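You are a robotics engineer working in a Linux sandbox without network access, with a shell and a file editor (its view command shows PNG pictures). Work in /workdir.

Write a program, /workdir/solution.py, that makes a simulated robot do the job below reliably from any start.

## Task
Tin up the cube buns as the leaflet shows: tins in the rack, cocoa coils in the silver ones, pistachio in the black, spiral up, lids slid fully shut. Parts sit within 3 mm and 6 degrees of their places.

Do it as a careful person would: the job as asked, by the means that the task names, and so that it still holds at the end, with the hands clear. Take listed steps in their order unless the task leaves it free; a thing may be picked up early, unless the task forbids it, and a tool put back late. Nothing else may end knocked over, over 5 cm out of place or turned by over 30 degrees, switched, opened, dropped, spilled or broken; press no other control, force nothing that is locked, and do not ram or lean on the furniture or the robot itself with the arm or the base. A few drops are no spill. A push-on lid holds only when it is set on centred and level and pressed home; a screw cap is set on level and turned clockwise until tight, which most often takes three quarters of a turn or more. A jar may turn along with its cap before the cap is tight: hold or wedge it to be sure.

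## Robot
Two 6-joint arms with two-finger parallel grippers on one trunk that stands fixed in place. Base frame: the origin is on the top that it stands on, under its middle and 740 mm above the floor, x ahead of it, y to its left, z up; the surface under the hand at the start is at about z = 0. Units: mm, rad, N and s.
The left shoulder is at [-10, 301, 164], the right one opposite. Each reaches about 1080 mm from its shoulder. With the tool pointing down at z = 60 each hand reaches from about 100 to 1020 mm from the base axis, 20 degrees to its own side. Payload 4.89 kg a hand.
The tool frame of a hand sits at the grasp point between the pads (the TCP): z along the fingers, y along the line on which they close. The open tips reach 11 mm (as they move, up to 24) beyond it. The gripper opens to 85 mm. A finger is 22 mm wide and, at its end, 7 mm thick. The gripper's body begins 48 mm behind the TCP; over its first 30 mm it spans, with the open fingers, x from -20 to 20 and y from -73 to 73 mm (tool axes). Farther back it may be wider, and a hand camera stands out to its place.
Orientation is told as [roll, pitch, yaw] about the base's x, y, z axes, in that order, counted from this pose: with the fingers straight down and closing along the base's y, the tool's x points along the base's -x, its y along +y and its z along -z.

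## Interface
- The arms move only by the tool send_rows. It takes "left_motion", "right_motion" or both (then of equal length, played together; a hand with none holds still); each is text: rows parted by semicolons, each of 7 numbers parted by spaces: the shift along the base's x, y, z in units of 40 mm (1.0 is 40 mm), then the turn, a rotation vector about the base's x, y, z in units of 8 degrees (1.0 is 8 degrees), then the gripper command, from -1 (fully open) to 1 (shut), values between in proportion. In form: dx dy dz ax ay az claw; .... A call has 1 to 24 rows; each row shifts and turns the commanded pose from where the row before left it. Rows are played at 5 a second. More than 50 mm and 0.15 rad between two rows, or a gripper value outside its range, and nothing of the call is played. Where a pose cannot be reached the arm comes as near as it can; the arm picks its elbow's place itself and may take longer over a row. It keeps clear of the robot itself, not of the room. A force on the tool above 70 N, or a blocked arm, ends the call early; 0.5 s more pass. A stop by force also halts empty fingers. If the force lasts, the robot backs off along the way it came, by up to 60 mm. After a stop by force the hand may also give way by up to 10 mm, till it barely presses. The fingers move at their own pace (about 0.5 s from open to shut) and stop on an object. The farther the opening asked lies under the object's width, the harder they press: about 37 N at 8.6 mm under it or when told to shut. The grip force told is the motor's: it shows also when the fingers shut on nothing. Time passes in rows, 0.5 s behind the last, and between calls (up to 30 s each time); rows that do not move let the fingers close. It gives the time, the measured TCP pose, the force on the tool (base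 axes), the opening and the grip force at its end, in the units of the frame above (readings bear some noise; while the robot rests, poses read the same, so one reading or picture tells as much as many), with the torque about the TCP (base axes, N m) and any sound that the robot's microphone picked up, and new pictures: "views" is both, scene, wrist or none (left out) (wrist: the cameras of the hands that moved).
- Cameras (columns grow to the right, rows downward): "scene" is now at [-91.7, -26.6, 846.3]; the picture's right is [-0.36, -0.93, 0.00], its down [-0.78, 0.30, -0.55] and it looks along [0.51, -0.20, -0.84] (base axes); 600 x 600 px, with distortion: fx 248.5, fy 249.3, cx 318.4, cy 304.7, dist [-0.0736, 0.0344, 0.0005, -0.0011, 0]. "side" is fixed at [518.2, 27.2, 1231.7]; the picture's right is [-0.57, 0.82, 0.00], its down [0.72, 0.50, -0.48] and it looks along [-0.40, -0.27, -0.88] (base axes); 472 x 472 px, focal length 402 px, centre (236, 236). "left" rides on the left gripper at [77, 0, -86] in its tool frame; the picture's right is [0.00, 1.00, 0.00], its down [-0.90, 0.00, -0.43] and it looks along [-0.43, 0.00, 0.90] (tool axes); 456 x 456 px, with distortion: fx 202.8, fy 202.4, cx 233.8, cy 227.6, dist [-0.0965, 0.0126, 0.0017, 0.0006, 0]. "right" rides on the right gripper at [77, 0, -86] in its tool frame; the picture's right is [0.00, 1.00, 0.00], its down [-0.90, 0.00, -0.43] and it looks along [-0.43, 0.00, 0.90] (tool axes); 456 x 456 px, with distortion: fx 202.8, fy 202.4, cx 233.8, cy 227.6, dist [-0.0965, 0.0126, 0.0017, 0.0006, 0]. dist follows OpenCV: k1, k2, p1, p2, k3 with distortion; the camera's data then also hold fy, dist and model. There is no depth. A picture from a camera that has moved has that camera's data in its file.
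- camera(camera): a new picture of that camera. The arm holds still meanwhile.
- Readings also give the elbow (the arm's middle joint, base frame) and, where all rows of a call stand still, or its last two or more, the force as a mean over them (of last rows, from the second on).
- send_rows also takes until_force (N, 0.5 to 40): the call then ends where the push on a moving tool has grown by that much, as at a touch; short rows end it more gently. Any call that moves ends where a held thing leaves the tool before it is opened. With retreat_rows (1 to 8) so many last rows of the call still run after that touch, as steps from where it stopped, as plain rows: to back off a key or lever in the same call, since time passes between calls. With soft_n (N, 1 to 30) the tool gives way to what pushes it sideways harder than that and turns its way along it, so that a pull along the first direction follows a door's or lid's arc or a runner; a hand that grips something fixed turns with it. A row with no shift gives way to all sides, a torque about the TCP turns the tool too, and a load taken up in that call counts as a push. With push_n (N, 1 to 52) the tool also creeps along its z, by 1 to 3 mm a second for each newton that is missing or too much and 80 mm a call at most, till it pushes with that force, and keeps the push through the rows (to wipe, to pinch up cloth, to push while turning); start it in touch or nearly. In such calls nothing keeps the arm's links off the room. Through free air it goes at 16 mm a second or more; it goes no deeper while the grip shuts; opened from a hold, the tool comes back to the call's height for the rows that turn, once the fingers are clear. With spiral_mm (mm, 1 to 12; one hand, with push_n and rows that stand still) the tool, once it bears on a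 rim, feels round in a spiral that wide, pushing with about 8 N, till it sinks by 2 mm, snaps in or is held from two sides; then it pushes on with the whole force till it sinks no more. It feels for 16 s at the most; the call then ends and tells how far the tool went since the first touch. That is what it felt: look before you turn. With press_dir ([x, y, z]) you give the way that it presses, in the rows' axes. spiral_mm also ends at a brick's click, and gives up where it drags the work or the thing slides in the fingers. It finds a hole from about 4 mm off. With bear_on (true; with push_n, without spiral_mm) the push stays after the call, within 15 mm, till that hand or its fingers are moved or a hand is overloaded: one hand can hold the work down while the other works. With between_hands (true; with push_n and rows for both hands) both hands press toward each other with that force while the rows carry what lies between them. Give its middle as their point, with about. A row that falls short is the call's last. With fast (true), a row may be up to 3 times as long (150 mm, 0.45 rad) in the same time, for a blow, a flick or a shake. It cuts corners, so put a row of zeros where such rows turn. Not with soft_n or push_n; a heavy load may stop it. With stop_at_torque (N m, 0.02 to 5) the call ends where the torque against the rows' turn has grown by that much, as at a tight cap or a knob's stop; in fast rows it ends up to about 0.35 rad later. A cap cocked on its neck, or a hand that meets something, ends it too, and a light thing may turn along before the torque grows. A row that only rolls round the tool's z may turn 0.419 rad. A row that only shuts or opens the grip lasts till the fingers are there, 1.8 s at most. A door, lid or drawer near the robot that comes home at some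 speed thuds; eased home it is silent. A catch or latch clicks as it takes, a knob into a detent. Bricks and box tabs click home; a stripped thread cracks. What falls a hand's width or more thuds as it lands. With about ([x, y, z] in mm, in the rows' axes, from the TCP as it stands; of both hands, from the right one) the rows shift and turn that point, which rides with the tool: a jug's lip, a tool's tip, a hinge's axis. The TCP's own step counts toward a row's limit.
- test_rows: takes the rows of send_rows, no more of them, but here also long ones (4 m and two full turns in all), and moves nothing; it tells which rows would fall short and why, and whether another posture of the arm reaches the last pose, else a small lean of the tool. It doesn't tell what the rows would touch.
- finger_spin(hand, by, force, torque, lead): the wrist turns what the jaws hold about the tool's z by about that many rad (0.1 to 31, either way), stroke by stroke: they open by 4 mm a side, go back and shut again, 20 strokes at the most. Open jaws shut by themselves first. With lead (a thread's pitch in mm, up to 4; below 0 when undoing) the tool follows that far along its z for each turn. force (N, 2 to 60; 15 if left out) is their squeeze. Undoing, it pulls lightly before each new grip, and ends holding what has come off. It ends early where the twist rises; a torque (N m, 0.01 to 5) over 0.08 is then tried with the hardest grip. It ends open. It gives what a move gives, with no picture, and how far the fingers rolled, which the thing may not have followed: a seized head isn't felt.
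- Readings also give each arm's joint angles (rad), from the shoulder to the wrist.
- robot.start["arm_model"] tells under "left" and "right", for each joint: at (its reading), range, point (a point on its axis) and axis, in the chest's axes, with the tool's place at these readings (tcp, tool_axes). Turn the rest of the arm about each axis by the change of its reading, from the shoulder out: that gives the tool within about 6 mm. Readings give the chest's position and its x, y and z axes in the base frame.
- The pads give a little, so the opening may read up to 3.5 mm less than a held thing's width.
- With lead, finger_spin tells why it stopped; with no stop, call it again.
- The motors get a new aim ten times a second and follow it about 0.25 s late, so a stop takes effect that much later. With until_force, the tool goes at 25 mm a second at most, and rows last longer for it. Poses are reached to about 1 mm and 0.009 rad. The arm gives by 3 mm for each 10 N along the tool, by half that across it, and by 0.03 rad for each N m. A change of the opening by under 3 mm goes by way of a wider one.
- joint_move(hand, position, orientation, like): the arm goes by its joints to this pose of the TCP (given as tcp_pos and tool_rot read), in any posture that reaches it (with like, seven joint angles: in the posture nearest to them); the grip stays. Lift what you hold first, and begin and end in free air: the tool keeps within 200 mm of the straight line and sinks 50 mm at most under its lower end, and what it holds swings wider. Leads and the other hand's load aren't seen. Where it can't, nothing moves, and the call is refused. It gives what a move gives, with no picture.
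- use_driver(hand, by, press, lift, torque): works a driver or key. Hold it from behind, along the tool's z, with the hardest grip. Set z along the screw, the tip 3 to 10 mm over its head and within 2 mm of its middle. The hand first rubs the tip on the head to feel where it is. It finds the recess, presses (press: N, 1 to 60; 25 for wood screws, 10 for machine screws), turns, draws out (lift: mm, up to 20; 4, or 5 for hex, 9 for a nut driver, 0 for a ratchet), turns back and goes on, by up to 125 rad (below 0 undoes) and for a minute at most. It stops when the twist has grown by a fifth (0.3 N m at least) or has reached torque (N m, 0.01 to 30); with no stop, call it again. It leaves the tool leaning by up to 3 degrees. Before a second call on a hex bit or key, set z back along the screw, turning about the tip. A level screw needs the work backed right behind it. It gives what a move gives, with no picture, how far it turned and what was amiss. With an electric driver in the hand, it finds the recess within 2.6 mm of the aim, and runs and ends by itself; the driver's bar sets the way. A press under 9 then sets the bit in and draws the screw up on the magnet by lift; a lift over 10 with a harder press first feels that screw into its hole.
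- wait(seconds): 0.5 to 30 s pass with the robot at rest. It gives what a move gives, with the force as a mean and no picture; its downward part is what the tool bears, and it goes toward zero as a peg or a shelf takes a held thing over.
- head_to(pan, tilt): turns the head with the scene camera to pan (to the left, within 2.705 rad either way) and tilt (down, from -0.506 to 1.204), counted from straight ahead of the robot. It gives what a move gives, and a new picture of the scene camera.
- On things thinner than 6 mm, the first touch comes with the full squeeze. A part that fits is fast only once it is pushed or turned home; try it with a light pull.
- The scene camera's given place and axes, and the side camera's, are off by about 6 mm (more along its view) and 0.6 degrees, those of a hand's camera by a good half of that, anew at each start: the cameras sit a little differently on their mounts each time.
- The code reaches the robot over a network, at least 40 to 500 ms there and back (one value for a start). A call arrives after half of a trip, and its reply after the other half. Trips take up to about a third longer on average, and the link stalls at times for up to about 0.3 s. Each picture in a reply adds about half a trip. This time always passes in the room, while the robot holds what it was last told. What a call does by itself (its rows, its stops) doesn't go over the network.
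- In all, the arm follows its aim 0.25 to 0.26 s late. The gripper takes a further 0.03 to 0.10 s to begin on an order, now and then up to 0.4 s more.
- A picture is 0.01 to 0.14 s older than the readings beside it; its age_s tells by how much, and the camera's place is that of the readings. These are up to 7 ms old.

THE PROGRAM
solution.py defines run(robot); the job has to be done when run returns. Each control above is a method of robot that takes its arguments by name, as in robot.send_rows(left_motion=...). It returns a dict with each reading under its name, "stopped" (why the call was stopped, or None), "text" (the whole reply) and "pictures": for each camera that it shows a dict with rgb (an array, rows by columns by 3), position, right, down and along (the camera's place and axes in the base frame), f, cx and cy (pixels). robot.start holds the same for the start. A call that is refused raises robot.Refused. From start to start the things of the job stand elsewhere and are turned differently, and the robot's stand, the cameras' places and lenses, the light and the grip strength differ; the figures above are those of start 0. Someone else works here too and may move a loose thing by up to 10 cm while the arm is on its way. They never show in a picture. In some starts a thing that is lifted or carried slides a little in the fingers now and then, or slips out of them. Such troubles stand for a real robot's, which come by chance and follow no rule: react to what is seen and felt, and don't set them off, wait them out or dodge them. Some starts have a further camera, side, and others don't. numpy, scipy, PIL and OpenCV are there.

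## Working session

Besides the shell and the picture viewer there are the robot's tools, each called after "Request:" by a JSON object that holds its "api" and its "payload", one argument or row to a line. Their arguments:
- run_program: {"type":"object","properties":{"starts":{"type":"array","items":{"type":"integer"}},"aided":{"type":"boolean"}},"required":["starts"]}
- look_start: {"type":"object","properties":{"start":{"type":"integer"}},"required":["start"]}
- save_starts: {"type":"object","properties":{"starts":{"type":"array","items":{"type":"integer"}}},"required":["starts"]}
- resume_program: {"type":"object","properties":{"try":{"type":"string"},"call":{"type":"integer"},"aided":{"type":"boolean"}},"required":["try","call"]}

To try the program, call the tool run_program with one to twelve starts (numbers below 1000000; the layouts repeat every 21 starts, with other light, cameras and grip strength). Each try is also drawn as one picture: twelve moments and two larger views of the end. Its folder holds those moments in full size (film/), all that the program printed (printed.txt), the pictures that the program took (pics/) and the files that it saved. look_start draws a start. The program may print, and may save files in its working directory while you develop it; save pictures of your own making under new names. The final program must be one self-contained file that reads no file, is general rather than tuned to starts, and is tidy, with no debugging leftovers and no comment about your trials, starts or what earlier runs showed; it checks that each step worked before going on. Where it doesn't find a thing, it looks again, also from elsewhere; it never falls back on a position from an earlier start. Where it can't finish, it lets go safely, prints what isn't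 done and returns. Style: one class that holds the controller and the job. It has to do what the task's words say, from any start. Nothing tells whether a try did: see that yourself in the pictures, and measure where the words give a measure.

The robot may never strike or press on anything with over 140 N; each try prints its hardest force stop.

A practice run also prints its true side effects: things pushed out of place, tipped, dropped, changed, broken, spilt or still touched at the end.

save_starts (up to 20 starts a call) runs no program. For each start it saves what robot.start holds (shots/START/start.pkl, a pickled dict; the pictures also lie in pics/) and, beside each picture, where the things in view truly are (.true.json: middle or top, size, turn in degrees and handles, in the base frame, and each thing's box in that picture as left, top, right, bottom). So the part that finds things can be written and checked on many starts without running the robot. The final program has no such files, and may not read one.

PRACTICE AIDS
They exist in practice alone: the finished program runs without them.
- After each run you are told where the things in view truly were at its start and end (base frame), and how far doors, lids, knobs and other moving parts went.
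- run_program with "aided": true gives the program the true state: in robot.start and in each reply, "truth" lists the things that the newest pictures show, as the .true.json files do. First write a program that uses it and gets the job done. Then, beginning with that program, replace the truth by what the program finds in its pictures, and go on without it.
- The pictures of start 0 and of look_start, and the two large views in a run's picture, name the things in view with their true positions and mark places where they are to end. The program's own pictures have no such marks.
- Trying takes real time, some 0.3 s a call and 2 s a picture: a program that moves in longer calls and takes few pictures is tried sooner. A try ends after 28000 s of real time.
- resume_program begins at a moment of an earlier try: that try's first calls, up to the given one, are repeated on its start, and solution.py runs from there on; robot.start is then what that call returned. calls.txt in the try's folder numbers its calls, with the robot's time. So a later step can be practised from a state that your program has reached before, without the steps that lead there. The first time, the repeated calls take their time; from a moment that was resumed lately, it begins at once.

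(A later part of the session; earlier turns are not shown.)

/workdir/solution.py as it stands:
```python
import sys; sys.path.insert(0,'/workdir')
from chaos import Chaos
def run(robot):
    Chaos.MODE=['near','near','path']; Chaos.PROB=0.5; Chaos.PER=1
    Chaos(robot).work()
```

```bash
cd /workdir; sed -n 720,1050p buns.py
```

```text
            self.wall.pose = at(x=max(leaflet.pose[0, 3] for leaflet in self.parts("leaflet")) + LEAFLET_DEPTH)

    def assembly(self):
        return [self.rack] + [thing for thing in self.things if thing.slot is not None]

    def move_rack(self, pose):
        move = pose @ inverse(self.rack.pose)
        for thing in self.assembly():
            thing.pose = move @ thing.pose

    def find_rack(self, views):
        """Search the views for the rack and what is in it; returns whether it was found."""
        results = []
        for pose in self.candidates("rack", RESTS["rack"], views, (40, -560), (450, 560), 4):
            if not self.rack:
                self.rack = Record(kind="rack", pose=pose, slot=None)
                self.things.append(self.rack)
            self.move_rack(pose)
            results.append((self.fit(self.assembly(), self.nearest(views, centre(self.rack)), SLIDING, 6), self.rack.pose))
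        score, pose = max(results, key=lambda result: result[0], default=(0, None))
        if results:
            self.move_rack(pose)
        return score > 0.5

    def follow_rack(self, views, within=0.0):
        """Update the rack's place if it has shifted by more than so much; returns whether it is still about there."""
        if sum(len(self.visible(thing, view)[0]) for thing in self.assembly() for view in views) < 40:
            return True
        before = self.rack.pose
        score = self.fit(self.assembly(), views, (3, 3, 0, 0, 0, 1), 4)
        if score < self.rack_score or max(size(((self.rack.pose - before) @ slot)[:3, 3]) for slot in SLOTS) < within:
            self.move_rack(before)
        self.rack_lost = score < self.rack_score
        return not self.rack_lost

    def look_at_rack(self, count=None):
        return self.look_from([self.rack.pose @ at(x, y, 140, yaw) @ DOWN for x, y, yaw in RACK_VIEWS], 140, count)

    def regain_rack(self):
        """Find the rack anew; if it had not moved after all, ask less of its looks from now on."""
        before = self.rack.pose
        if not self.find_rack(self.survey(self.hand)):
            self.move_rack(before)
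        self.follow_rack(self.look_at_rack(3))
        if size(change(before, self.rack.pose)[0]) < 3:
            self.rack_score *= 0.8
        self.rack_lost = False

    def find_spots(self, views):
        """Bare places on the table where a part can be put down."""
        low = np.array([60.0, -520.0])
        field, seen = self.level_edges(views, 0, low, (160, 416))
        clutter = cv2.dilate(cv2.blur(np.hypot(*field), (5, 5)) + (seen < 1), cv2.getStructuringElement(cv2.MORPH_ELLIPSE, (45, 45)))
        for cell in sorted(product(range(24, 140, 6), range(24, 396, 6)), key=lambda cell: clutter[cell]):
            spot = low + np.multiply(cell, CELL)
            if clutter[cell] < 0.25 and all(size(spot - other) > 70 for other in self.spots):
                self.spots.append(spot)

    def illusory(self, part, views):
        """Whether a part fits the views only by chance: sunk in the table, refuted before, or made of the edges of other things."""
        refuted = sum(size(centre(part) - point) < 20 for point in self.illusions) > 1
        witnesses = sum(len(self.visible(part, view)[0]) > 8 for view in views)
        if grounded(part.kind, part.pose)[2, 3] > part.pose[2, 3] + 6 or tilt(part.pose) > 30 and (refuted or witnesses < 2):
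            return True
        borrowed = []
        for view in views:
            mask = np.zeros_like(view.clear)
            for thing in [thing for thing in self.things if thing.kind in OPAQUE] + [part]:
                middle, half = self.visible(thing, view)
                lines = self.pixels(view, np.stack([middle - half, middle, middle + half], 1))
                if thing is not part:
                    cv2.polylines(mask, list(lines.round().astype(np.int32)), False, 1, 4)
                elif len(lines):
                    borrowed += list(self.sample(mask, lines).min(1))
        return np.mean(borrowed or [1]) > 0.45

    def discover(self, kind, views, low, high, rests, guesses=()):
        """Add the missing parts of a kind that the views show between two corners or near some guessed poses."""
        found = []
        for pose in self.candidates(kind, rests, views, low, high, 9 - len(self.parts(kind))) + list(guesses):
            part = Record(kind=kind, pose=pose, slot=None, sort=None)
            near = self.nearest(views, centre(part))
            part.score = self.locate(part, near)
            part.evidence = (part.score - 0.5) * sum(len(self.visible(part, view)[0]) for view in near)
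            red, green, blue = self.tint(part, near)
            part.light = (red + green + blue) / 3
            if kind == "coil":
                part.sort = int(green > red)
            coloured = kind != "coil" or 0.12 < green - red and blue < green or -0.6 < green - red < -0.22
            if part.score > self.believable(part) and coloured and not self.illusory(part, near):
                found.append(part)
        found = [part for part in found if not any(other.evidence > part.evidence and self.overlap(part, other) for other in found)]
        new, missing = [], [sort for sort in (0, 1) for _ in range(2 - sum(part.sort == sort for part in self.parts(kind)))]
        for part in sorted(found, key=lambda part: -part.score):
            others = self.parts(kind)
            if len(others) < 4 and not any(self.overlap(part, other) for other in others) \
                    and (part.sort is None or sum(other.sort == part.sort for other in others) < 2):
                self.things.append(part)
                new.append(part)
        if kind == "tin":
            for sort, tin in zip(missing, sorted(new, key=lambda tin: -tin.light)):
                tin.sort = sort if len(new) == len(missing) else int(tin.light < -1.1)

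    def overlap(self, part, other):
        return size((centre(part) - centre(other)) * (1, 1, 0.5)) < 28

    def rests(self, kind, *heights, ways=RESTS):
        return [(at(z=z) @ grounded(kind, about(MIDDLE[kind], turn)), yaws) for z in heights for turn, yaws in ways[kind]]

    def rack_guesses(self, kind, point):
        """Poses in which a tin or a lid that fell near a point may lie in or on its slot."""
        seats = [self.seat(kind, slot) for slot in self.open_slots(kind)]
        if kind == "tin":
            ways = [at(), at(z=25)] + [at(z=39, yaw=side) @ turned(y=35) @ at(z=-28, yaw=spin)
                                       for side, spin in product(range(0, 360, 90), (0, 90))]
        else:
            ways = [at(0, y, z) for y, z in product(range(0, 60, 6), (0, 5)) if kind == "lid"]
        return [seat @ way for seat in seats if size(seat[:2, 3] - point[:2]) < 110 for way in ways]

    def seek(self, kind, point):
        """Look for a part that isn't where it was: nearby first, then on and in the rack, then all over the table."""
        def missing():
            return len(self.parts(kind)) + len(self.askew) * (kind == "coil") < 4

        self.read = self.robot.wait(seconds=1)
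        views = self.look_round(point, 180, ((0, 0), (120, 0), (50, 100), (50, -100)), 4)
        if not self.follow_rack(views, 1):
            self.regain_rack()
        self.discover(kind, views, point[:2] - 220, point[:2] + 220, self.rests(kind, 2), self.rack_guesses(kind, point))
        tins = sorted((tin for tin in self.parts("tin") if tin.slot is not None), key=lambda tin: size(centre(tin) - point))
        for tin in tins if kind == "coil" else ():
            if missing() and tin.slot not in self.askew and not self.filling("lid", tin.slot):
                self.bed(tin.slot)
        if missing():
            self.discover(kind, views, point[:2] - 150, point[:2] + 150, self.rests(kind, 12, 28, 42, 58))
        if missing():
            self.discover(kind, views, point[:2] - 150, point[:2] + 150, self.rests(kind, 2, ways=LEANS))
        for hand in (self.hand, HANDS[self.hand == "left"]):
            if missing():
                self.discover(kind, self.survey(hand, 50), (-30, -850), (680, 850), self.rests(kind, 2))

    def explore(self):
        """Find the rack, calibrate the cameras on it, and find everything else."""
        far, close = [], []
        for hand in HANDS:
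            far += self.survey(hand)
            self.find_leaflets(far)
            if not close and not self.find_rack(far):
                far += self.survey(hand, 50)
                if not self.find_rack(far):
                    raise RuntimeError("the rack was not found")
            close += self.look_at_rack()
            for reach in (7, 2):
                self.fit([self.rack], far + close, SLIDING, reach, mount_play=MOUNT_PLAY)
            self.sharpness[hand] *= np.clip(self.fit([self.rack], [v for v in far + close if v.hand == hand], FIXED, 1), 0.6, 1.3)
        for kind in KINDS:
            self.discover(kind, far, (-60, -850), (680, 850), self.rests(kind, 2 * (kind == "coil"))[:1])
        self.find_spots(far)
        self.spots += [centre(part)[:2] for kind in KINDS for part in self.parts(kind) if abs(part.pose[2, 3]) < 1]

    # ---------------------------------------------------------------- Planning

    def grips(self, part):
        """Ways to hold an upright part: the tool's pose on it, the openings round it and a cost."""
        if part.kind == "tin":
            holds = [(0, 32, (0, 180), 70, 56, 0), (0, 34, (90, 270), 76, 64, 70), (-27, 36, (0, 180), 16, 2, 60), (27, 36, (0, 180), 16, 2, 60)]
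        elif part.kind == "coil":
            holds = [(0, 17, range(0, 360, 30), 58, 42, 0)]
        else:
            holds = [(-30, 9.5, (0, 180), 18, 3, 0), (0, 1.5, (90, 270), 80, 70, 50)]
        grips = []
        for (y, tips, yaws, wide, width, cost), lean in product(holds, (0, -15, 15, -30, 30, -45, 45, -60, 60)):
            sine, cosine, tip = np.sin(np.radians(lean)), np.cos(np.radians(lean)), tip_reach(width)
            extra = abs(lean) * (part.kind == "coil")
            z = tips - extra / 6 + tip * cosine + 11 * abs(sine)
            grips += [Record(pose=at(0, y, z, yaw) @ at(x=0.6 * tip * sine) @ DOWN @ turned(y=lean), wide=wide, width=width, play=2.5,
                             cost=cost + abs(lean) + extra + 60 * (abs(lean) > 45)) for yaw in yaws if width > 2 or abs(lean) < 40]
        return grips

    def strain(self, hand, pose, gap, skip, least=0.0):
        """Cost of a tool pose by reach, wrist roll and room; infinite where it won't do."""
        (bearing, radius), roll = self.bearing(hand, pose), abs(self.roll(hand, pose))
        if not 150 < radius < 905 or roll > 168:
            return np.inf
        across = at(yaw=bearing)[:3, 1]
        link = np.cross(pose[:3, 2], across)
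        wrist = apply(pose, (0, 0, -WRIST))
        joint = wrist - WRIST_LINK * link / size(link)
        points = np.r_[apply(pose, hand_points(gap)), [wrist, joint, joint + SIDE[hand] * WRIST_OFFSET * across]]
        bulge = np.r_[np.zeros(len(points) - 3), [WRIST_RADIUS] * 3]
        rooms = self.room(points, skip) - bulge
        room = rooms.min()
        if room < least or (points[:, 2] - 1.6 * bulge).min() < 1:
            return np.inf
        failures = sum(h == hand and size((old - pose)[:2, 3]) < 20 and abs(old - pose)[:3, :3].max() < 0.2 for h, old in self.spoiled)
        crowding = max(0, 260 - size(pose[:2, 3] - self.base[HANDS[hand == "left"]]))
        return (max(0, 290 - radius) / 3 + max(0, radius - 840) / 3 + max(0, roll - 110) / 4 + roll / 40 + crowding / 2
                + 4 * max(0, 8 - room) + 0.6 * max(0, 30 - room) + 2.5 * max(0, 30 - rooms[-3:].min()) + 40 * failures)

    def seat(self, kind, slot):
        """Pose in which a part arrives at a slot."""
        if kind == "tin":
            return self.rack.pose @ SLOTS[slot]
        return self.filling("tin", slot).pose @ (at(z=RIM - 15) if kind == "coil" else at(0, LID_START, LID_FOOT))

    def plans(self, part, grips, goals, known):
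        """Ways for either hand to carry a part to one of the goals: (pose, slot, turn in the slot, cost)."""
        plans = []
        for hand, grip in product(HANDS, grips):
            pick = part.pose @ grip.pose
            cost = grip.cost + self.strain(hand, pick, grip.wide, [part]) + 25 * (hand != self.hand)
            for goal, slot, spin, extra in goals if np.isfinite(cost) else ():
                place = goal @ at(yaw=spin) @ grip.pose
                key = hand, (place.round(1) + 0.0).tobytes()
                if key not in known:
                    skip = [part] + [thing for thing in self.things if slot is not None and thing.slot == slot]
                    known[key] = self.strain(hand, place, grip.width + 8, skip)
                if np.isfinite(known[key]):
                    plans.append(Record(part=part, hand=hand, grip=grip, pick=pick, place=place, goal=goal, slot=slot, spin=spin,
                                        cost=cost + known[key] + extra, held=inverse(grip.pose)))
        return plans

    def direct_plans(self, part, known):
        spins = {"tin": (0, 180), "coil": range(0, 360, 30), "lid": (0,)}[part.kind]
        return self.plans(part, self.grips(part), [(self.seat(part.kind, slot), slot, spin, 0) for slot in self.open_slots(part.kind)
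                                                   if part.sort in (None, slot % 2) for spin in spins], known)

    def table_goals(self, part, pose, count):
        """A part tilted as in the pose, set down with any turn on the free spots nearest to the rack or the part."""
        spots = [spot for spot in self.spots if self.room([(*spot, 20)], [part])[0] > 55]
        spots.sort(key=lambda spot: size(spot - centre(part)[:2]) + size(spot - centre(self.rack)[:2]))
        pose = grounded(part.kind, at(*-apply(pose, MIDDLE[part.kind])) @ pose)
        return [at(*spot, yaw=yaw) @ pose for spot in spots[:count] for yaw in range(0, 360, 30)]

    def relay_plans(self, part, known):
        """Ways to put a part down where it is easier to take to a slot."""
        goals, before = [], part.pose
        for part.pose in self.table_goals(part, at(), 8):
            goals.append((part.pose, None, 0, 100 + min([plan.cost for plan in self.direct_plans(part, known)], default=np.inf)))
        part.pose = before
        return self.plans(part, self.grips(part), [goal for goal in goals if np.isfinite(goal[3])], known)

    def righting_plans(self, part):
        """Ways to turn a tumbled part towards upright, about the level line on which the fingers close."""
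        if part.kind == "coil":
            first = np.degrees(np.arctan2(*part.pose[1::-1, 2])) + 90
            pinches = [(at(yaw=first + yaw)[:3, 0], 42, 0) for yaw in range(0, 180, 30 if tilt(part.pose) > 150 else 180)]
        else:
            pinches = zip(part.pose[:3, :2].T, *(((60, 56), (30, 0)) if part.kind == "tin" else ((70, 63), (0, 120))))
        angle = tilt(part.pose) - 15 if tilt(part.pose) < 120 else 105 if part.kind == "lid" else 90
        plans = []
        for (line, width, cost), sign in product(pinches, (1, -1)):
            after = turned(*sign * angle * line) @ part.pose
            if abs(line[2]) < 0.35 and tilt(after) < tilt(part.pose) - 0.6 * angle:
                grips = []
                for share, side in product((0.3, 0.4, 0.5, 0.6, 0.7), (1, -1)):
                    pose = at(*centre(part)) @ turned(*-sign * share * angle * line)
                    ahead = np.cross(side * line, -UP) / size(line[:2])
                    pose[:3, :3] = pose[:3, :3] @ np.transpose([ahead, side * line, np.cross(ahead, side * line)])
                    grips.append(Record(pose=inverse(part.pose) @ pose @ at(z=7 - tip_reach(width)), wide=min(OPEN, width + 18), width=width,
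                                        play=6, cost=cost + abs(share - 0.5) * angle + tilt(after)))
                plans += self.plans(part, grips, [(goal, None, 0, 0) for goal in self.table_goals(part, after, 6)], {})
        return plans

    def pouring_plans(self, slot):
        """Ways to take a tin from its pocket and tip it out low over a bare spot, so that a rolling coil stays within reach."""
        def stray(goal):
            end = apply(goal, (0, 0, 400))[:2]
            return size(end - np.clip(end, (170, -400), (450, 400))) / 3

        tin = self.filling("tin", slot)
        grips = [grip for grip in self.grips(tin) if grip.width == 56]
        goals = [(at(z=z) @ goal, None, 0, 2 * z + stray(goal)) for sign, z in product((1, -1), (5, 20, 40))
                 for goal in self.table_goals(tin, turned(y=sign * POURING), 12)]
        plans = self.plans(tin, grips, goals, {})
        for plan in plans:
            plan.slot = slot
        return plans

    def on_rack(self, part):
        return part.slot is None and (abs(apply(inverse(self.rack.pose), centre(part))[:2]) < (195, 65)).all()

    def high(self, plan):
        """Height of the tool at which the part in it clears the rack and all that is or may be on it."""
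        part, grip = plan.part, plan.grip.pose[:3, 3]
        others = [thing for thing in self.things if thing.kind in KINDS and thing is not part]
        lift = 120 if len(others) < 11 or any(map(self.on_rack, others)) else 100 if part.kind == "lid" else 80
        return lift + max(grip[2], size(grip - MIDDLE[part.kind]) + 35 * (tilt(part.pose) > 30))

    def first_reachable(self, plans):
        """The cheapest plan that the robot says it can reach; plans of like cost are tried hand by hand."""
        known, hand = {}, self.hand
        for plan in sorted(plans, key=lambda plan: (plan.cost // 60, plan.hand != hand, plan.cost)):
            keys = [(plan.hand, (pose.round(1) + 0.0).tobytes()) for pose in (plan.pick, plan.place)]
            if len(known) < 150 and all(known.get(key, True) for key in keys):
                self.use(plan.hand)
                for key, pose in zip(keys, (plan.pick, plan.place)):
                    if key not in known:
                        known[key] = self.reachable(pose, self.high(plan))
                    if not known[key]:
                        self.spoiled.append((plan.hand, pose))
                        break
                else:
                    return plan
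        return None

    def open_slots(self, kind):
        """Slots that wait for a part of this kind."""
        earlier = KINDS[:KINDS.index(kind)]
        return [slot for slot in range(4) if not self.filling(kind, slot) and all(self.filling(other, slot) for other in earlier)
                and slot not in self.askew]

    def choose(self, kind):
        """The easiest next step with a part of this kind; one that lies on the rack comes first."""
        loose = [part for part in self.parts(kind) if part.slot is None
                 and any(part.sort in (None, slot % 2) for slot in self.open_slots(kind))]
        for parts in ([part for part in loose if self.on_rack(part)], loose):
            upright, known = [part for part in parts if tilt(part.pose) < 30], {}
            direct = [plan for part in upright for plan in self.direct_plans(part, known)]
            plan = (self.first_reachable([plan for plan in direct if plan.cost < 130])
                    or self.first_reachable([plan for plan in direct if plan.cost >= 130]
                                            + [plan for part in upright for plan in self.relay_plans(part, known)])
                    or self.first_reachable([plan for part in parts if tilt(part.pose) >= 30 for plan in self.righting_plans(part)]))
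            if plan:
                return plan
        return None

    # ---------------------------------------------------------------- Handling

    def inspect(self, plan):
        """Look at the part closely from two places and end over it; returns whether it is where it was thought to be."""
```

```bash
cd /workdir; sed -n 1050,1382p buns.py
```

```text
        """Look at the part closely from two places and end over it; returns whether it is where it was thought to be."""
        part, high = plan.part, max(self.high(plan), plan.pick[2, 3] + 60)
        hover = self.ascent(plan.pick, high)[-1]
        ahead = at(yaw=split(hover @ DOWN)[1])
        shifts = [apply(ahead, shift) for shift in ((80, 0, 10), (30, 70, 10), (30, -70, 10), (-50, 0, 20), (0, 45, 20), (0, -45, 20))]
        views = self.look_at_end(part) if part.kind != "lid" and 60 < tilt(part.pose) < 120 else []
        views += self.look_from([at(*shift) @ hover for shift in shifts], high, 1)
        self.travel(hover, high, gap=OPEN)
        views.append(self.look())
        least = self.believable(part)
        return self.locate(part, views) > least and (len(self.visible(part, views[-1])[0]) < 10
                                                     or self.fit([part], views[-1:], FIXED, 1) > 0.8 * least)

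    def runner(self, lid):
        """The tin on whose flanges a lid lies, if there is one."""
        for tin in self.parts("tin"):
            local = inverse(tin.pose) @ lid.pose
            if tin.slot is not None and (abs(local[:3, 3] - (0, -20, LID_FOOT)) < (8, 38, 9)).all() and size(change(at(), local)[1]) < 15:
                return tin
        return None

    def holding(self, plan):
        return self.gap[self.hand] < plan.grip.width and abs(self.width() - plan.grip.width) < plan.grip.play + 1 and self.width() > 0.8

    def grasp(self, plan):
        """Take hold of a part from above and lift it."""
        part, grip = plan.part, plan.grip
        plan.pick = part.pose @ grip.pose
        *between, top = self.ascent(plan.pick, max(plan.pick[2, 3] + 30, self.aim[self.hand][2, 3] - 25))
        self.go(top, gap=grip.wide, rest=1)
        why = self.settle(*between, plan.pick, within=1.5)
        if why and size(change(self.tool(self.hand), plan.pick)[0]) > 4:
            raise RuntimeError(why)
        self.go(gap=grip.width - (6 if part.kind == "coil" else 11), rest=1)
        if not self.holding(plan):
            self.go(gap=grip.wide, rest=1)
            raise RuntimeError("the fingers did not close on the part")
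        tin = part.kind == "lid" and self.runner(part)
        if tin:
            back = LID_START - 12 - (inverse(tin.pose) @ part.pose)[1, 3]
            self.go(at(*back * tin.pose[:3, 1]) @ self.aim[self.hand], step=4, until_force=12)
        self.go(*self.ascent(self.aim[self.hand], max(self.high(plan), plan.pick[2, 3] + 30)), step=25)

    def check_hold(self, plan):
        """See how the part sits in the fingers by now, and that the rack is still in its place."""
        part, view = plan.part, self.look()
        gripped = view.tool @ inverse(plan.grip.pose)

        def slide(pose):
            return (pose @ plan.grip.pose - view.tool)[:3, 3]

        def doubt(pose):
            x, y, z = slide(pose)
            return 0.02 * np.hypot(np.hypot(x, y), max(0, z - 2)) + (0 if part.kind == "lid" else 0.012) * max(0, -z)

        swings, play = ((0,), SLIPPING) if part.kind == "coil" else ((0, 7, -7), SWINGING)
        guesses = [at(z=-z) @ view.tool @ turned(y=swing) @ inverse(plan.grip.pose) for z, swing in product((-4, 0, 4, 8, 12), swings)]
        self.fit_best(part, guesses, [view], play, doubt, axes=view.tool)
        if part.kind == "coil":
            self.orient(part, [view])
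        turn = change(part.pose, gripped)[1]
        if size(turn) < {"tin": 0, "coil": 6, "lid": 3}[part.kind]:
            part.pose = about(centre(part), turned(*turn)) @ part.pose
        score = self.fit([part], [view], SLIPPING, 2, axes=view.tool)
        if not self.holding(plan) or score < 0.75 * GOOD or size(turn) > 18 or part.kind == "lid" and slide(part.pose)[2] < -8:
            raise RuntimeError("the part has slipped")
        plan.held = inverse(view.tool) @ part.pose
        if not self.follow_rack([view], 1.5):
            raise RuntimeError("the rack has moved")

    def aim_at(self, plan, y=0.0, z=0.0):
        """Tool pose that brings the held part to its seat, or this far from it."""
        return self.seat(plan.part.kind, plan.slot) @ at(0, y, z, plan.spin) @ inverse(plan.held)

    def release(self, plan, rise=50):
        self.go(gap=plan.grip.width + 10, rest=1)
        self.go(*self.ascent(self.aim[self.hand], self.aim[self.hand][2, 3] + rise))

    def put_down(self, plan, place):
        """Lower the held part onto the table with the tool in this pose, and let go."""
        self.hover(plan, place)
        self.follow(at(z=30) @ place, at(z=8) @ place, until_force=4)
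        if self.tool(self.hand)[2, 3] > place[2, 3] + 22:
            raise RuntimeError("something is in the way")
        self.follow(at(z=-8) @ place, step=2, until_force=3)
        self.release(plan)

    def hover(self, plan, pose):
        """Carry the held part to above where it is with the tool in this pose."""
        self.travel(self.ascent(pose, max(self.high(plan), pose[2, 3] + 30))[-1], self.high(plan))

    def insert_tin(self, plan):
        self.hover(plan, self.aim_at(plan))
        for _ in range(3):
            self.check_hold(plan)
            self.go(self.aim_at(plan, z=58))
            self.settle(self.aim_at(plan, z=33))
            self.follow(self.aim_at(plan, z=-4), until_force=6)
            if self.tool(self.hand)[2, 3] < self.aim_at(plan, z=8)[2, 3]:
                return self.release(plan, 70)
            self.go(at_height(self.aim[self.hand], self.high(plan)))
        raise RuntimeError("the tin does not go into its pocket")

    def insert_coil(self, plan):
        """The fingers don't fit in beside the coil: they stop over the rim and ease open till it slides down."""
        self.hover(plan, self.aim_at(plan))
        for _ in range(3):
            self.check_hold(plan)
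            low = self.aim_at(plan)
            low = at(z=self.filling("tin", plan.slot).pose[2, 3] + RIM + 2 - apply(low, hand_points(plan.grip.width))[:, 2].min()) @ low
            self.settle(at(z=20) @ low)
            self.settle(low)
            if self.tool(self.hand)[2, 3] < low[2, 3] + 4:
                for slack in (-1.2, -0.5, 1):
                    self.follow(gap=plan.grip.width + slack, rest=3)
                    if self.read[self.hand + "_grip_force"] < 0.6:
                        break
                    self.follow(gap=plan.grip.width - 6, rest=1)
                return self.release(plan)
            self.go(at_height(self.aim[self.hand], self.high(plan)))
        raise RuntimeError("the coil does not go into its tin")

    def insert_lid(self, plan):
        """Lay the lid's lip on the near ends of the flanges and slide it along them to its stop."""
        self.hover(plan, self.aim_at(plan, y=20))
        self.follow(self.aim_at(plan, 20, 20), self.aim_at(plan, z=16), until_force=6)
        for _ in range(2):
            self.check_hold(plan)
            self.settle(self.aim_at(plan, z=4), within=0.6)
            touched = self.shift(z=-9, step=1, until_force=2.5)
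            z = self.tool(self.hand)[2, 3] - self.aim_at(plan)[2, 3] + 0.3
            if touched and abs(z) < 4:
                jammed = any(self.follow(self.aim_at(plan, y, z), step=4, until_force=6) for y in (20, 44))
                if not jammed:
                    self.follow(self.aim_at(plan, 52.5, z), step=1.5, until_force=9)
                    return self.release(plan)
            if not self.holding(plan):
                break
            self.follow(self.aim_at(plan, -8, z), step=4, until_force=12)
            self.go(self.aim_at(plan, -8, 16), self.aim_at(plan, z=16), until_force=8)
        raise RuntimeError("the lid does not slide on")

    def verify(self, part, slot):
        """Look at a tin or a lid that was put into a slot and note whether it sits there; returns whether it was seen."""
        is_lid, pocket = part.kind == "lid", self.rack.pose @ SLOTS[slot]
        self.forget(part)
        views = self.look_round(pocket[:3, 3], 140, ((10, 0), (100, 0), (50, 60), (50, -60)), 2)
        self.things.append(part)
        part.slot, part.pose = slot, self.filling("tin", slot).pose @ at(z=LID_FOOT) if is_lid else pocket
        self.follow_rack(views)
        part.slot, seat = None, part.pose
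        guesses = [seat] + [seat @ at(0, y, z) for y, z in product((-5, 0, 5), (0, 4.5)) if is_lid and (y or z)]
        score = self.fit_best(part, guesses, views, (4, 4, 3, 3, 3, 3), lambda pose: 0.006 * size(change(seat, pose)[0]))
        (x, y, z), turn = change(at(), inverse(seat) @ part.pose)
        if score > GOOD and abs(z) < 2.2 and size(turn) < 4.5 and abs(x) < 2.5 and (-1.2 < y < 3.5 if is_lid else abs(y) < 2.5):
            part.pose, part.slot = seat @ at(x, y, 0, turn[2]), slot
            if not is_lid and self.content(part, views):
                self.bed(slot)
        return score > GOOD

    def content(self, tin, views):
        """The coil that the views show in a tin, if any; it has the tin's slot if it lies flat with its spiral up."""
        coil = Record(kind="coil", pose=tin.pose @ at(z=FLOOR), slot=None)
        red, green, blue = self.tint(coil, views)
        if blue - red > 0.2:
            return None
        coil.sort = int(green > red)
        offsets = [offset for clear, offset in self.spirals(coil, coil.pose, views) if clear > 0.65]
        if offsets and np.ptp(offsets, axis=0).max() < 3:
            top = coil.pose = coil.pose @ at(*np.mean(offsets, 0))
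            if self.fit([coil], views, (1, 1, 0, 0, 0, 0), 1.5) > 0.5:
                coil.slot = tin.slot
            coil.pose = (coil.pose + top) / 2
        return coil

    def bed(self, slot):
        """Press flat and centre what lies in a tin, or note that it has to come out; returns whether anything lies there."""
        tin, presses = self.filling("tin", slot), 0
        for attempt in range(8):
            views = self.look_round(tin.pose[:3, 3], 140, ((77, 0), (25, 0), (60, 35), (60, -35)), 2)
            if not views:
                raise RuntimeError("the tin can't be looked into")
            self.forget(self.filling("coil", slot))
            self.follow_rack(views)
            self.fit([tin], views, (2, 2, 0, 0, 0, 1), 2)
            coil = self.content(tin, views)
            if not coil:
                return False
            off = (coil.pose - tin.pose)[:2, 3]
            presses += coil.slot is None
            if coil.sort != slot % 2 or presses > 2:
                break
            if coil.slot is not None and size(off) < max(1.7, 1 + 0.2 * attempt):
                self.things.append(coil)
                return True
            self.nudge(coil, tin, off)
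        self.askew.add(slot)
        return True

    def nudge(self, coil, tin, off):
        """Press a coil flat and drag it to the middle of its tin with the shut fingertips on its top."""
        top = at(*off / 2) @ tin.pose @ at(z=FLOOR + COIL_HEIGHT)
        grips = [Record(pose=at(0, 0, COIL_HEIGHT + 2 * abs(lean) / 15, yaw) @ DOWN @ turned(y=lean) @ at(z=-tip_reach(0)), cost=3 * abs(lean))
                 for yaw, lean in product(range(0, 360, 90), (0, -15, 15))]
        poses = [top @ at(z=-COIL_HEIGHT) @ grip.pose for grip in grips]
        plans = [Record(part=coil, hand=hand, grip=grip, pick=pose, place=pose,
                        cost=grip.cost + self.strain(hand, pose, 0, [tin]) + 40 * (hand != self.hand)
                        + size(change(self.aim[hand], pose)[1]) / 20) for hand, (grip, pose) in product(HANDS, zip(grips, poses))]
        plan = self.first_reachable([plan for plan in plans if np.isfinite(plan.cost)])
        if not plan:
            raise RuntimeError("the coil can't be reached in its tin")
        self.travel(at(z=45) @ plan.pick, 110, gap=0, rest=2)
        self.settle(at(z=6) @ plan.pick, within=1.5)
        self.shift(z=-11, step=10, until_force=3)
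        self.follow(push_n=4, rest=3)
        self.shift(*-off, step=0.7, push_n=4, rest=1)
        self.go(at(z=70) @ self.aim[self.hand])

    def pour(self, plan):
        """Tip the held tin out over the table, draw it back from what comes out, and right it."""
        pivot, axis = apply(plan.goal, MIDDLE["tin"]), split(plan.goal)[0] / POURING
        arc = [at(z=back / 2) @ about(pivot, turned(*-back * axis)) @ plan.place for back in np.linspace(70, 0, 15)]
        away = at(*-30 * plan.goal[:3, 2]) @ plan.place
        self.travel(arc[0], self.high(plan))
        self.go(*arc, rest=4)
        self.go(away, plan.place, away, at(z=40) @ away, rest=2)
        self.go(at(z=60) @ arc[0])

    def carry_out(self, plan):
        """Do one step; returns whether the part's place is known afterwards."""
        part, before = plan.part, plan.part.pose
        pouring = part.slot is not None
        if not self.inspect(plan):
            self.spoiled.append((plan.hand, plan.pick))
            self.illusions.append(apply(before, MIDDLE[part.kind]))
            return False
        shift, turn = change(before, part.pose)
        if size(shift) > 8 or size(turn) > 15:
            return True
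        self.askew.discard(part.slot)
        part.slot = None
        self.grasp(plan)
        if plan.slot is None:
            self.put_down(plan, plan.place)
            part.pose = plan.goal
            return False
        if pouring:
            self.pour(plan)
        getattr(self, "insert_" + part.kind)(plan)
        if part.kind != "coil":
            return self.verify(part, plan.slot)
        self.forget(part)
        return self.bed(plan.slot)

    def back_out(self, plan):
        """After a failed step: put back what is still in the hand, and rise. Returns where the part may be."""
        self.read = self.robot.wait(seconds=0.5)
        where = self.tool(self.hand)[:3, 3]
        if self.holding(plan):
            try:
                self.put_down(plan, plan.pick)
            except RuntimeError:
                if self.holding(plan):
                    self.shift(z=-self.aim[self.hand][2, 3], until_force=4)
            where = self.tool(self.hand)[:3, 3]
        if self.gap[self.hand] < plan.grip.width and self.width() > 1:
            self.follow(gap=plan.grip.width + 10, rest=1)
        self.rise(140)
        return where

    def attempt(self, plan):
        """Carry out a plan; after trouble, back out and look for the part again."""
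        try:
            if self.carry_out(plan):
                return
            where = centre(plan.part)
        except RuntimeError as trouble:
            print(f"Trouble with a {plan.part.kind}: {trouble}")
            if str(trouble) != LOST:
                self.spoiled += [(plan.hand, plan.pick), (plan.hand, plan.place)]
            where = self.back_out(plan)
        self.askew.discard(plan.part.slot)
        self.forget(plan.part)
        if self.rack_lost:
            self.regain_rack()
        self.seek(plan.part.kind, where)

    def step(self):
        """Do the next thing that is due; returns whether there was any."""
        for slot in self.askew:
            plan = self.first_reachable(self.pouring_plans(slot))
            if plan:
                self.attempt(plan)
                self.seek("coil", apply(plan.goal, (0, 0, RIM)))
                return True
        for kind in KINDS:
            if self.open_slots(kind) and self.searches[kind] < 3:
                plan = self.choose(kind)
                if plan:
                    self.attempt(plan)
                else:
                    self.searches[kind] += 1
                    for part in self.parts(kind):
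                        if part.slot is None:
                            self.illusions.append(centre(part))
                            self.forget(part)
                    self.seek(kind, centre(self.rack))
                return True
        return False

    def work(self):
        for self.hand in HANDS:
            self.rise(ABOVE_ALL + 40)
        explored = False
        for _ in range(60):
            try:
                if not explored:
                    self.explore()
                    explored = True
                if not self.step():
                    break
            except (RuntimeError, self.robot.Refused) as trouble:
                print(f"Trouble: {trouble}")
                self.rise(180)
                if not explored:
                    break
        self.rise(180)
        undone = [f"{kind} {slot + 1}" for kind in KINDS for slot in range(4) if not self.filling(kind, slot)]
        print("Not in place: " + ", ".join(undone) if undone else "All four buns are tinned up.")


def run(robot):
    Baker(robot).work()
```

```bash
cd /workdir; cp buns.py old/buns_v6.py; cp buns.py solution.py; cat lg.sh; cat res.py; for s in 85 140; do echo "=== $s"; ./lg.sh 027_start$s 170 | tail -90; done
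```

```text
#!/bin/bash
# condensed log
grep -v "insert_tin'\] stopped in row 1\|\['nudge', 'shift'\]\|\['insert_lid', 'shift'\]" runs/$1/log.txt | sed -e 's/stopped in row [0-9]* ([a-z]* hand): //; s/the force on the tool changed/force/; s/np.float64//g; s/  */ /g; s/cpu [0-9.]*//; s/the commanded pose is now the measured one//' | cut -c1-${2:-200}
"""Judge runs from the last truth recorded in the log shots (aided runs)."""
import sys,glob,re,collections
for run in sorted(glob.glob(f'/workdir/runs/{sys.argv[1]}_*')):
    L=open(run+'/log.txt').read(); c=lambda k:len(re.findall(k,L))
    print(run.split('/')[-1],L.strip().split('\n')[-1],'| picks',c('PLAN'),'slip',c('BACK OUT.*left the tool'),'backout',c('BACK OUT'),'inspfail',c('INSPECT FAILED'),'verfail',c('VERIFY FAILED'),'nudge',c(r'\d  +nudge'),'askew',c('ASKEW'),'jam',c('genexpr'),'pour',c('POUR'),'noplan',c('NO PLAN'),'err',c('STEP ERROR|Traceback'),'|',open(run+'/printed.txt').read().strip().split('\n')[-1][:60])
=== 85
744 #113 NO PLAN lid
744 #113 SEEK lid [253.1 51.6 12. ]
765 #117 discover lid [] 
765 #117 discover lid [] 
765 #117 discover lid [] 
817 #124 discover lid [] 
861 #131 discover lid ['(404.4,572.2,0.0 y93 t0) sNone q0.62 l0.2 ERR[141.4 387.2 -54.3] tilt0'] 
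861 #131 truth [([264.0, -82.0, 67.0], 0), ([263.0, 97.0, 67.0], 0), ([212.0, -5.0, 35.0], 90), ([263.0, 185.0, 67.0], 0)]
884 #131 PLAN lid (404.4,572.2,0.0 y93 t0) -> 2 left lean 0/0 w 3 cost 27 
890 #133 inspect 0.70 0.69 (402.8,572.8,0.0 y90 t0) [-1.6 0.6 0. ] ERR[139.8 387.8 -54.3] tilt0
898 #133 BACK OUT holding False the fingers did not close on the part
901 #133 SEEK lid [434.5 573.2 33.6]
912 #137 discover lid [] 
912 #137 discover lid [] 
912 #137 discover lid [] 
957 #144 discover lid [] 
999 #151 discover lid ['(405.0,572.1,0.0 y92 t0) sNone q0.66 l0.2 ERR[142. 387.1 -54.3] tilt0'] 
999 #151 truth []
1021 #151 PLAN lid (405.0,572.1,0.0 y92 t0) -> 2 left lean 15/15 w 3 cost 42 
1026 #153 inspect 0.70 0.67 (403.7,573.8,0.0 y90 t0) [-1.3 1.7 0. ] ERR[140.7 388.8 -54.3] tilt0
1036 #153 BACK OUT holding False the fingers did not close on the part
1039 #153 SEEK lid [433.6 577.2 35.8]
1049 #157 discover lid ['(402.9,601.1,22.8 y-95 t158) sNone q0.64 l0.0 ERR[144.6 415.9 -56. ] tilt0'] 
1049 #157 truth []
1049 #157 PLAN lid (402.9,601.1,22.8 y-95 t158) -> (286.2,430.2,25.7 y119 t53) left lean 32/74 w 70 cost 86 
1061 #159 inspect 0.69 0.65 (400.5,601.0,19.8 y-68 t152) [-2.3 -0.1 -3. ] ERR[143.4 416.9 -58.4] tilt0
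1070 #159 BACK OUT holding False the fingers did not close on the part
1073 #159 SEEK lid [410. 599.4 29.6]
1084 #163 discover lid [] 
1084 #163 discover lid [] 
1084 #163 discover lid [] 
1128 #170 discover lid [] 
1168 #177 discover lid ['(401.9,580.8,0.0 y90 t0) sNone q0.65 l0.2 ERR[138.9 395.8 -54.3] tilt0'] 
1168 #177 truth []
1190 #177 PLAN lid (401.9,580.8,0.0 y90 t0) -> 2 left lean 15/15 w 3 cost 42 
1195 #179 INSPECT FAILED 0.47 0.47 (405.2,577.5,-0.1 y84 t16) [ 3.3 -3.3 -0.1] ERR[139.9 390. -54.9] tilt0
1195 #179 SEEK lid [408.4 576.3 4.4]
1207 #183 discover lid [] 
1207 #183 discover lid [] 
1207 #183 discover lid [] 
1249 #190 discover lid [] 
1289 #197 discover lid ['(401.1,580.4,0.0 y90 t0) sNone q0.66 l0.2 ERR[138.1 395.4 -54.3] tilt0'] 
1289 #197 truth []
1311 #197 PLAN lid (401.1,580.4,0.0 y90 t0) -> 2 left lean 0/0 w 3 cost 46 
1317 #199 inspect 0.75 0.80 (400.3,582.6,0.0 y88 t0) [-0.8 2.2 0. ] ERR[137.3 397.6 -54.3] tilt0
1326 #199 BACK OUT holding False the fingers did not close on the part
1329 #199 SEEK lid [429.3 581.7 33.9]
1339 #203 discover lid ['(398.8,585.6,23.7 y-105 t159) sNone q0.65 l0.0 ERR[140.3 400. -55.2] tilt0'] 
1339 #203 truth []
1339 #203 PLAN lid (398.8,585.6,23.7 y-105 t159) -> (225.7,305.6,27.0 y117 t54) left lean 42/63 w 70 cost 89 
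1356 #205 INSPECT FAILED 0.56 0.56 (400.6,583.1,28.3 y-71 t158) [ 1.7 -2.5 4.6] ERR[142.3 398.6 -50.5] tilt0
1356 #205 SEEK lid [405.7 582.7 26. ]
1368 #209 discover lid [] 
1368 #209 discover lid [] 
1368 #209 discover lid [] 
1420 #216 discover lid [] 
1462 #223 discover lid ['(400.1,580.9,0.0 y90 t0) sNone q0.66 l0.2 ERR[137.1 395.9 -54.3] tilt0'] 
1462 #223 truth []
1487 #223 PLAN lid (400.1,580.9,0.0 y90 t0) -> 2 left lean 30/30 w 3 cost 57 
1492 #225 inspect 0.79 0.70 (398.7,585.2,-3.7 y88 t0) [-1.3 4.3 -3.7] ERR[135.7 400.2 -58. ] tilt0
1503 #225 BACK OUT holding False the fingers did not close on the part
1506 #225 SEEK lid [428.6 590.7 31.8]
1517 #229 discover lid [] 
1517 #229 discover lid [] 
1517 #229 discover lid [] 
1563 #236 discover lid ['(182.5,-597.4,18.1 y-122 t164) sNone q0.66 l0.0 ERR[ -79.6 -518.3 -61.1] tilt0'] 
1563 #236 truth []
1585 #236 PLAN lid (182.5,-597.4,18.1 y-122 t164) -> (316.2,-461.2,31.4 y72 t61) right lean 32/74 w 70 cost 126 
1596 #238 INSPECT FAILED 0.11 0.11 (181.3,-600.5,20.0 y-84 t166) [-1.2 -3.1 1.9] ERR[ -80.3 -520.6 -59.3] tilt0
1596 #238 SEEK lid [ 182.2 -605.1 16.8]
1610 #242 discover lid [] 
1610 #242 discover lid [] 
1610 #242 discover lid [] 
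1658 #249 discover lid ['(399.7,580.7,0.0 y89 t0) sNone q0.65 l0.2 ERR[136.7 395.7 -54.3] tilt0'] 
1658 #249 truth []
1681 #249 PLAN lid (399.7,580.7,0.0 y89 t0) -> 2 left lean 30/30 w 3 cost 58 
1686 #251 inspect 0.70 0.55 (397.1,584.0,-8.3 y88 t0) [-2.5 3.3 -8.3] ERR[134.1 399. -62.6] tilt0
1686 #251 PLAN lid (397.1,584.0,-8.3 y88 t0) -> 2 left lean 60/60 w 3 cost 128 
1692 #253 inspect 0.66 0.77 (397.9,588.4,0.0 y88 t0) [0.8 4.4 8.3] ERR[134.9 403.4 -54.3] tilt0
1692 #253 PLAN lid (397.9,588.4,0.0 y88 t0) -> 2 left lean 30/30 w 3 cost 33 
1698 #255 inspect 0.71 0.53 (398.1,597.0,-13.0 y88 t0) [ 0.2 8.6 -13. ] ERR[135.1 412. -67.3] tilt0
1698 #255 NO PLAN lid
1698 #255 SEEK lid [254.6 49.3 12. ]
1722 #259 discover lid [] 
1722 #259 discover lid [] 
1722 #259 discover lid [] 
1776 #266 discover lid [] 
1820 #273 discover lid ['(399.6,581.0,0.0 y89 t0) sNone q0.67 l0.2 ERR[136.6 396. -54.3] tilt0'] 
1820 #273 truth [([264.0, -82.0, 67.0], 0), ([263.0, 97.0, 67.0], 0), ([212.0, -5.0, 35.0], 90), ([263.0, 185.0, 67.0], 0)]
1828 #273 END 
=== 140
568 #85 SEEK coil [363.5 144.9 66.2]
582 #89 discover coil ['(314.8,236.2,0.0 y-0 t0) s0 q0.97 l-0.5 ERR[-0.2 0.2 -0.3] tilt0'] 
582 #89 truth [([315.0, 236.0, 14.0], 0), ([221.0, 41.0, 21.0], 0)]
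582 #89 PLAN coil (314.8,236.2,0.0 y-0 t0) -> 2 right lean 0/0 w 42 cost 1 
594 #91 inspect 0.82 0.78 (314.8,236.2,0.0 y-0 t0) [ 0. -0. 0.] ERR[-0.2 0.2 -0.3] tilt0
605 #92 hold q0.84 [-1.3 -0.4 -1.2] [ 0. -0. -0.1] w 42.4 rack q0.81 [ 0. -0.] ERR[0.6 0.3 0.4] tilt0 
620 #94 content 0 q0.80 [0.7 0.3] ERR[-0.1 0.8 -0.3] tilt0 tin ERR[-0.4 0.5 0. ] tilt0
620 #94 PLAN coil (-0.8,-245.5,0.0 y0 t0) -> 3 right lean 30/30 w 42 cost 62 
626 #96 inspect 0.72 0.73 (-1.2,-244.4,0.0 y0 t0) [-0.4 1.1 0. ] ERR[-0.2 0.6 -0.3] tilt0
638 #97 hold q0.91 [ 1. 0.3 -0.4] [-0. -0.2 -0.1] w 42.0 rack q0.82 [0. 0.] ERR[-0. 0.7 0.6] tilt0 
654 #99 content 1 q1.01 [0.3 4.2] ERR[ 0.5 0.3 -0.3] tilt0 tin ERR[-0.7 0.6 0. ] tilt0
654 #99 nudge
671 #101 content 1 q0.92 [ 0.6 -0.1] ERR[ 0.5 0.3 -0.3] tilt0 tin ERR[-0.5 -0. 0. ] tilt0
671 #101 PLAN lid (334.1,-329.4,0.0 y112 t0) -> 1 right lean 0/0 w 3 cost 2 
678 #103 inspect 0.87 0.84 (333.8,-329.6,0.0 y112 t0) [-0.2 -0.2 0. ] ERR[-0.2 -0.6 -0.3] tilt0
696 #103 CHAOS drop lid near [162.9 -61.6 140.1]
696 #103 BACK OUT holding False the held thing left the tool
698 #103 SEEK lid [162.9 -61.6 140.1]
709 #107 discover lid ['(161.5,-54.2,38.6 y-110 t91) sNone q0.71 l-0.0 ERR[-2.6 1.4 5.5] tilt97'] 
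709 #107 truth [([152.0, -52.0, 33.0], 97), ([97.0, -189.0, 13.0], 0)]
709 #107 PLAN lid (97.5,-188.9,0.0 y154 t0) -> 0 right lean 15/15 w 3 cost 19 
735 #109 inspect 0.90 0.74 (97.1,-188.6,0.0 y154 t0) [-0.4 0.3 0. ] ERR[ 0.1 0.4 -0.3] tilt0
754 #110 hold q0.67 [ 0.3 -0.1 -0.7] [-0.1 -0.1 -0. ] w 2.7 rack q0.78 [-0. 0.] ERR[ 0.2 -0.1 1.6] tilt0 tin ERR[0. 0.2 0. ] tilt0
776 #112 verify lid True q0.78 [-0.3 0.2 51. ] [0. 0. 0.8] rack q0.64 [-0.9 0.1] ERR[ 0. -0.5 -0.3] tilt0
776 #112 PLAN lid (324.8,-509.9,0.0 y-98 t0) -> 1 right lean 15/15 w 70 cost 80 
785 #114 inspect 0.84 0.74 (325.0,-509.7,0.0 y-98 t0) [0.2 0.2 0. ] ERR[ 0. 0.3 -0.3] tilt0
802 #115 hold q0.83 [-0.6 0.2 -0.4] [-0. -0.1 -0. ] w 69.7 rack q0.58 [ 2. -0.4] ERR[0.6 0.1 0.9] tilt0 tin ERR[1.2 0.1 0. ] tilt0
805 #115 stop ['insert_lid', 'settle'] force [178.1 -48.3 80.4] F [0.5 0.5 1.3] w 69.7 []
810 #116 hold q0.75 [ 0.1 0.1 -0.7] [-0. 5.7 -0.1] w 69.7 rack q0.64 [0. 0.] ERR[ 0.4 -0.6 0.8] tilt6 tin ERR[1.2 0.1 0. ] tilt0
812 #116 stop ['insert_lid', 'settle'] force [172.8 -47.6 82.1] F [ 0.2 -0.4 -0.5] w 69.7 []
817 #116 BACK OUT holding True the lid does not slide on
828 #116 stop ['back_out', 'put_down'] force [ 327.2 -509.8 23.5] F [-0.4 -0.8 -0.5] w 69.7 []
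833 #116 SEEK lid [ 326. -509.3 75.5]
844 #120 discover lid ['(325.6,-509.3,0.0 y-98 t0) sNone q0.76 l0.5 ERR[-0.4 -0.3 -0.3] tilt0'] 
844 #120 truth [([215.0, -390.0, 13.0], 0), ([326.0, -509.0, 13.0], 0)]
844 #120 PLAN lid (325.6,-509.3,0.0 y-98 t0) -> 2 right lean 15/15 w 3 cost 85 
855 #122 inspect 0.84 0.76 (325.5,-509.7,0.0 y-98 t0) [-0.1 -0.4 0. ] ERR[-0.5 -0.7 -0.3] tilt0
873 #123 hold q0.72 [0.4 0.4 0.2] [-0. -0.1 0. ] w 2.8 rack q0.64 [1.2 0.3] ERR[ 0.3 -0.9 -0.1] tilt0 tin ERR[0.3 1.3 0. ] tilt0
893 #125 verify lid True q0.87 [-1.1 1.2 51. ] [0. 0. 0.1] rack q0.57 [-0.3 0.3] ERR[ 0.2 -0.4 -0.3] tilt0
893 #125 PLAN lid (215.4,-390.4,0.0 y-91 t0) -> 3 right lean 30/30 w 70 cost 94 
901 #127 inspect 0.90 0.85 (215.7,-390.2,0.0 y-91 t0) [0.2 0.2 0. ] ERR[ 0.7 -0.2 -0.3] tilt0
917 #128 hold q0.94 [ 0.3 0.5 -0.5] [ 0. -0.1 0. ] w 69.8 rack q0.58 [0. 0.] ERR[0.9 0.2 1.2] tilt0 tin ERR[-0.2 0.5 0. ] tilt0
937 #130 verify lid True q0.74 [ 0.9 1.4 51. ] [ 0. 0. -0.6] rack q0.56 [-0.4 0.6] ERR[-0. 0.2 -0.3] tilt0
937 #130 NO PLAN lid
937 #130 SEEK lid [211.9 -89.2 12. ]
950 #134 discover lid ['(161.2,-54.6,29.4 y-108 t92) sNone q0.66 l-0.1 ERR[-2. 2. -4.1] tilt96'] 
950 #134 truth [([151.0, -53.0, 33.0], 96), ([222.0, -223.0, 67.0], 0), ([223.0, 43.0, 67.0], 0), ([222.0, -133.0, 67.0], 0)]
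950 #134 NO PLAN lid
950 #134 SEEK lid [212.4 -89.6 12. ]
973 #138 discover lid [] 
973 #138 discover lid [] 
973 #138 discover lid [] 
1025 #145 discover lid ['(121.3,-841.1,21.6 y15 t166) sNone q0.67 l0.0 ERR[-101. -614.9 -57.7] tilt0'] 
1025 #145 truth [([151.0, -53.0, 33.0], 96), ([222.0, -223.0, 67.0], 0), ([223.0, 43.0, 67.0], 0), ([222.0, -133.0, 67.0], 0)]
1025 #145 PLAN lid (121.3,-841.1,21.6 y15 t166) -> (212.6,-391.4,28.9 y57 t61) right lean 32/74 w 70 cost 82 
1041 #147 inspect 0.69 0.72 (120.8,-840.2,18.9 y-24 t160) [-0.5 0.8 -2.7] ERR[-100.2 -612.9 -60. ] tilt0
1048 #147 stop ['grasp', 'settle'] force [ 120.5 -831.1 36.1] F [0.5 0.6 0.4] w 85.0 []
1048 #147 BACK OUT holding False force by as much as was asked; the commanded pose now lies on the row's line, as far along as the tool got
1051 #147 SEEK lid [ 120.7 -831.4 37. ]
1062 #151 discover lid [] 
1062 #151 discover lid [] 
1062 #151 discover lid [] 
1108 #158 discover lid ['(121.8,-840.8,21.0 y21 t166) sNone q0.76 l0.0 ERR[-100.6 -614.7 -58.3] tilt0'] 
1108 #158 truth []
1108 #158 PLAN lid (121.8,-840.8,21.0 y21 t166) -> (321.4,-505.3,33.4 y-9 t89) right lean 63/42 w 70 cost 101 
1126 #160 INSPECT FAILED 0.38 0.38 (121.2,-838.8,12.1 y1 t164) [-0.6 2. -8.8] ERR[-100.7 -612.4 -67.1] tilt0
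1126 #160 SEEK lid [ 121.5 -833.9 9.4]
1139 #164 discover lid [] 
1139 #164 discover lid [] 
1139 #164 discover lid [] 
1182 #171 discover lid ['(120.9,-840.9,20.7 y25 t166) sNone q0.62 l0.0 ERR[-101.6 -614.8 -58.6] tilt0'] 
1182 #171 truth []
1182 #171 PLAN lid (120.9,-840.9,20.7 y25 t166) -> (321.4,-505.3,33.7 y-9 t89) right lean 63/42 w 70 cost 141 
1201 #173 INSPECT FAILED 0.52 0.52 (121.1,-843.0,11.0 y22 t165) [ 0.1 -2.1 -9.7] ERR[-101.5 -616.7 -68.3] tilt0
1201 #173 SEEK lid [ 121.2 -838.1 8.2]
1214 #177 discover lid [] 
1214 #177 discover lid [] 
1214 #177 discover lid [] 
1258 #184 discover lid [] 
1301 #191 discover lid [] 
1301 #191 truth []
1301 #191 NO PLAN lid
1301 #191 SEEK lid [212.4 -89.6 12. ]
1320 #195 discover lid [] 
1320 #195 discover lid [] 
1320 #195 discover lid [] 
1376 #202 discover lid [] 
1420 #209 discover lid ['(121.8,-807.4,55.2 y2 t94) sNone q0.66 l-0.8 ERR[-100.5 -597. -12.7] tilt0'] 
1420 #209 truth [([151.0, -53.0, 33.0], 96), ([222.0, -223.0, 67.0], 0), ([223.0, 43.0, 67.0], 0), ([222.0, -133.0, 67.0], 0)]
1429 #209 END 
```

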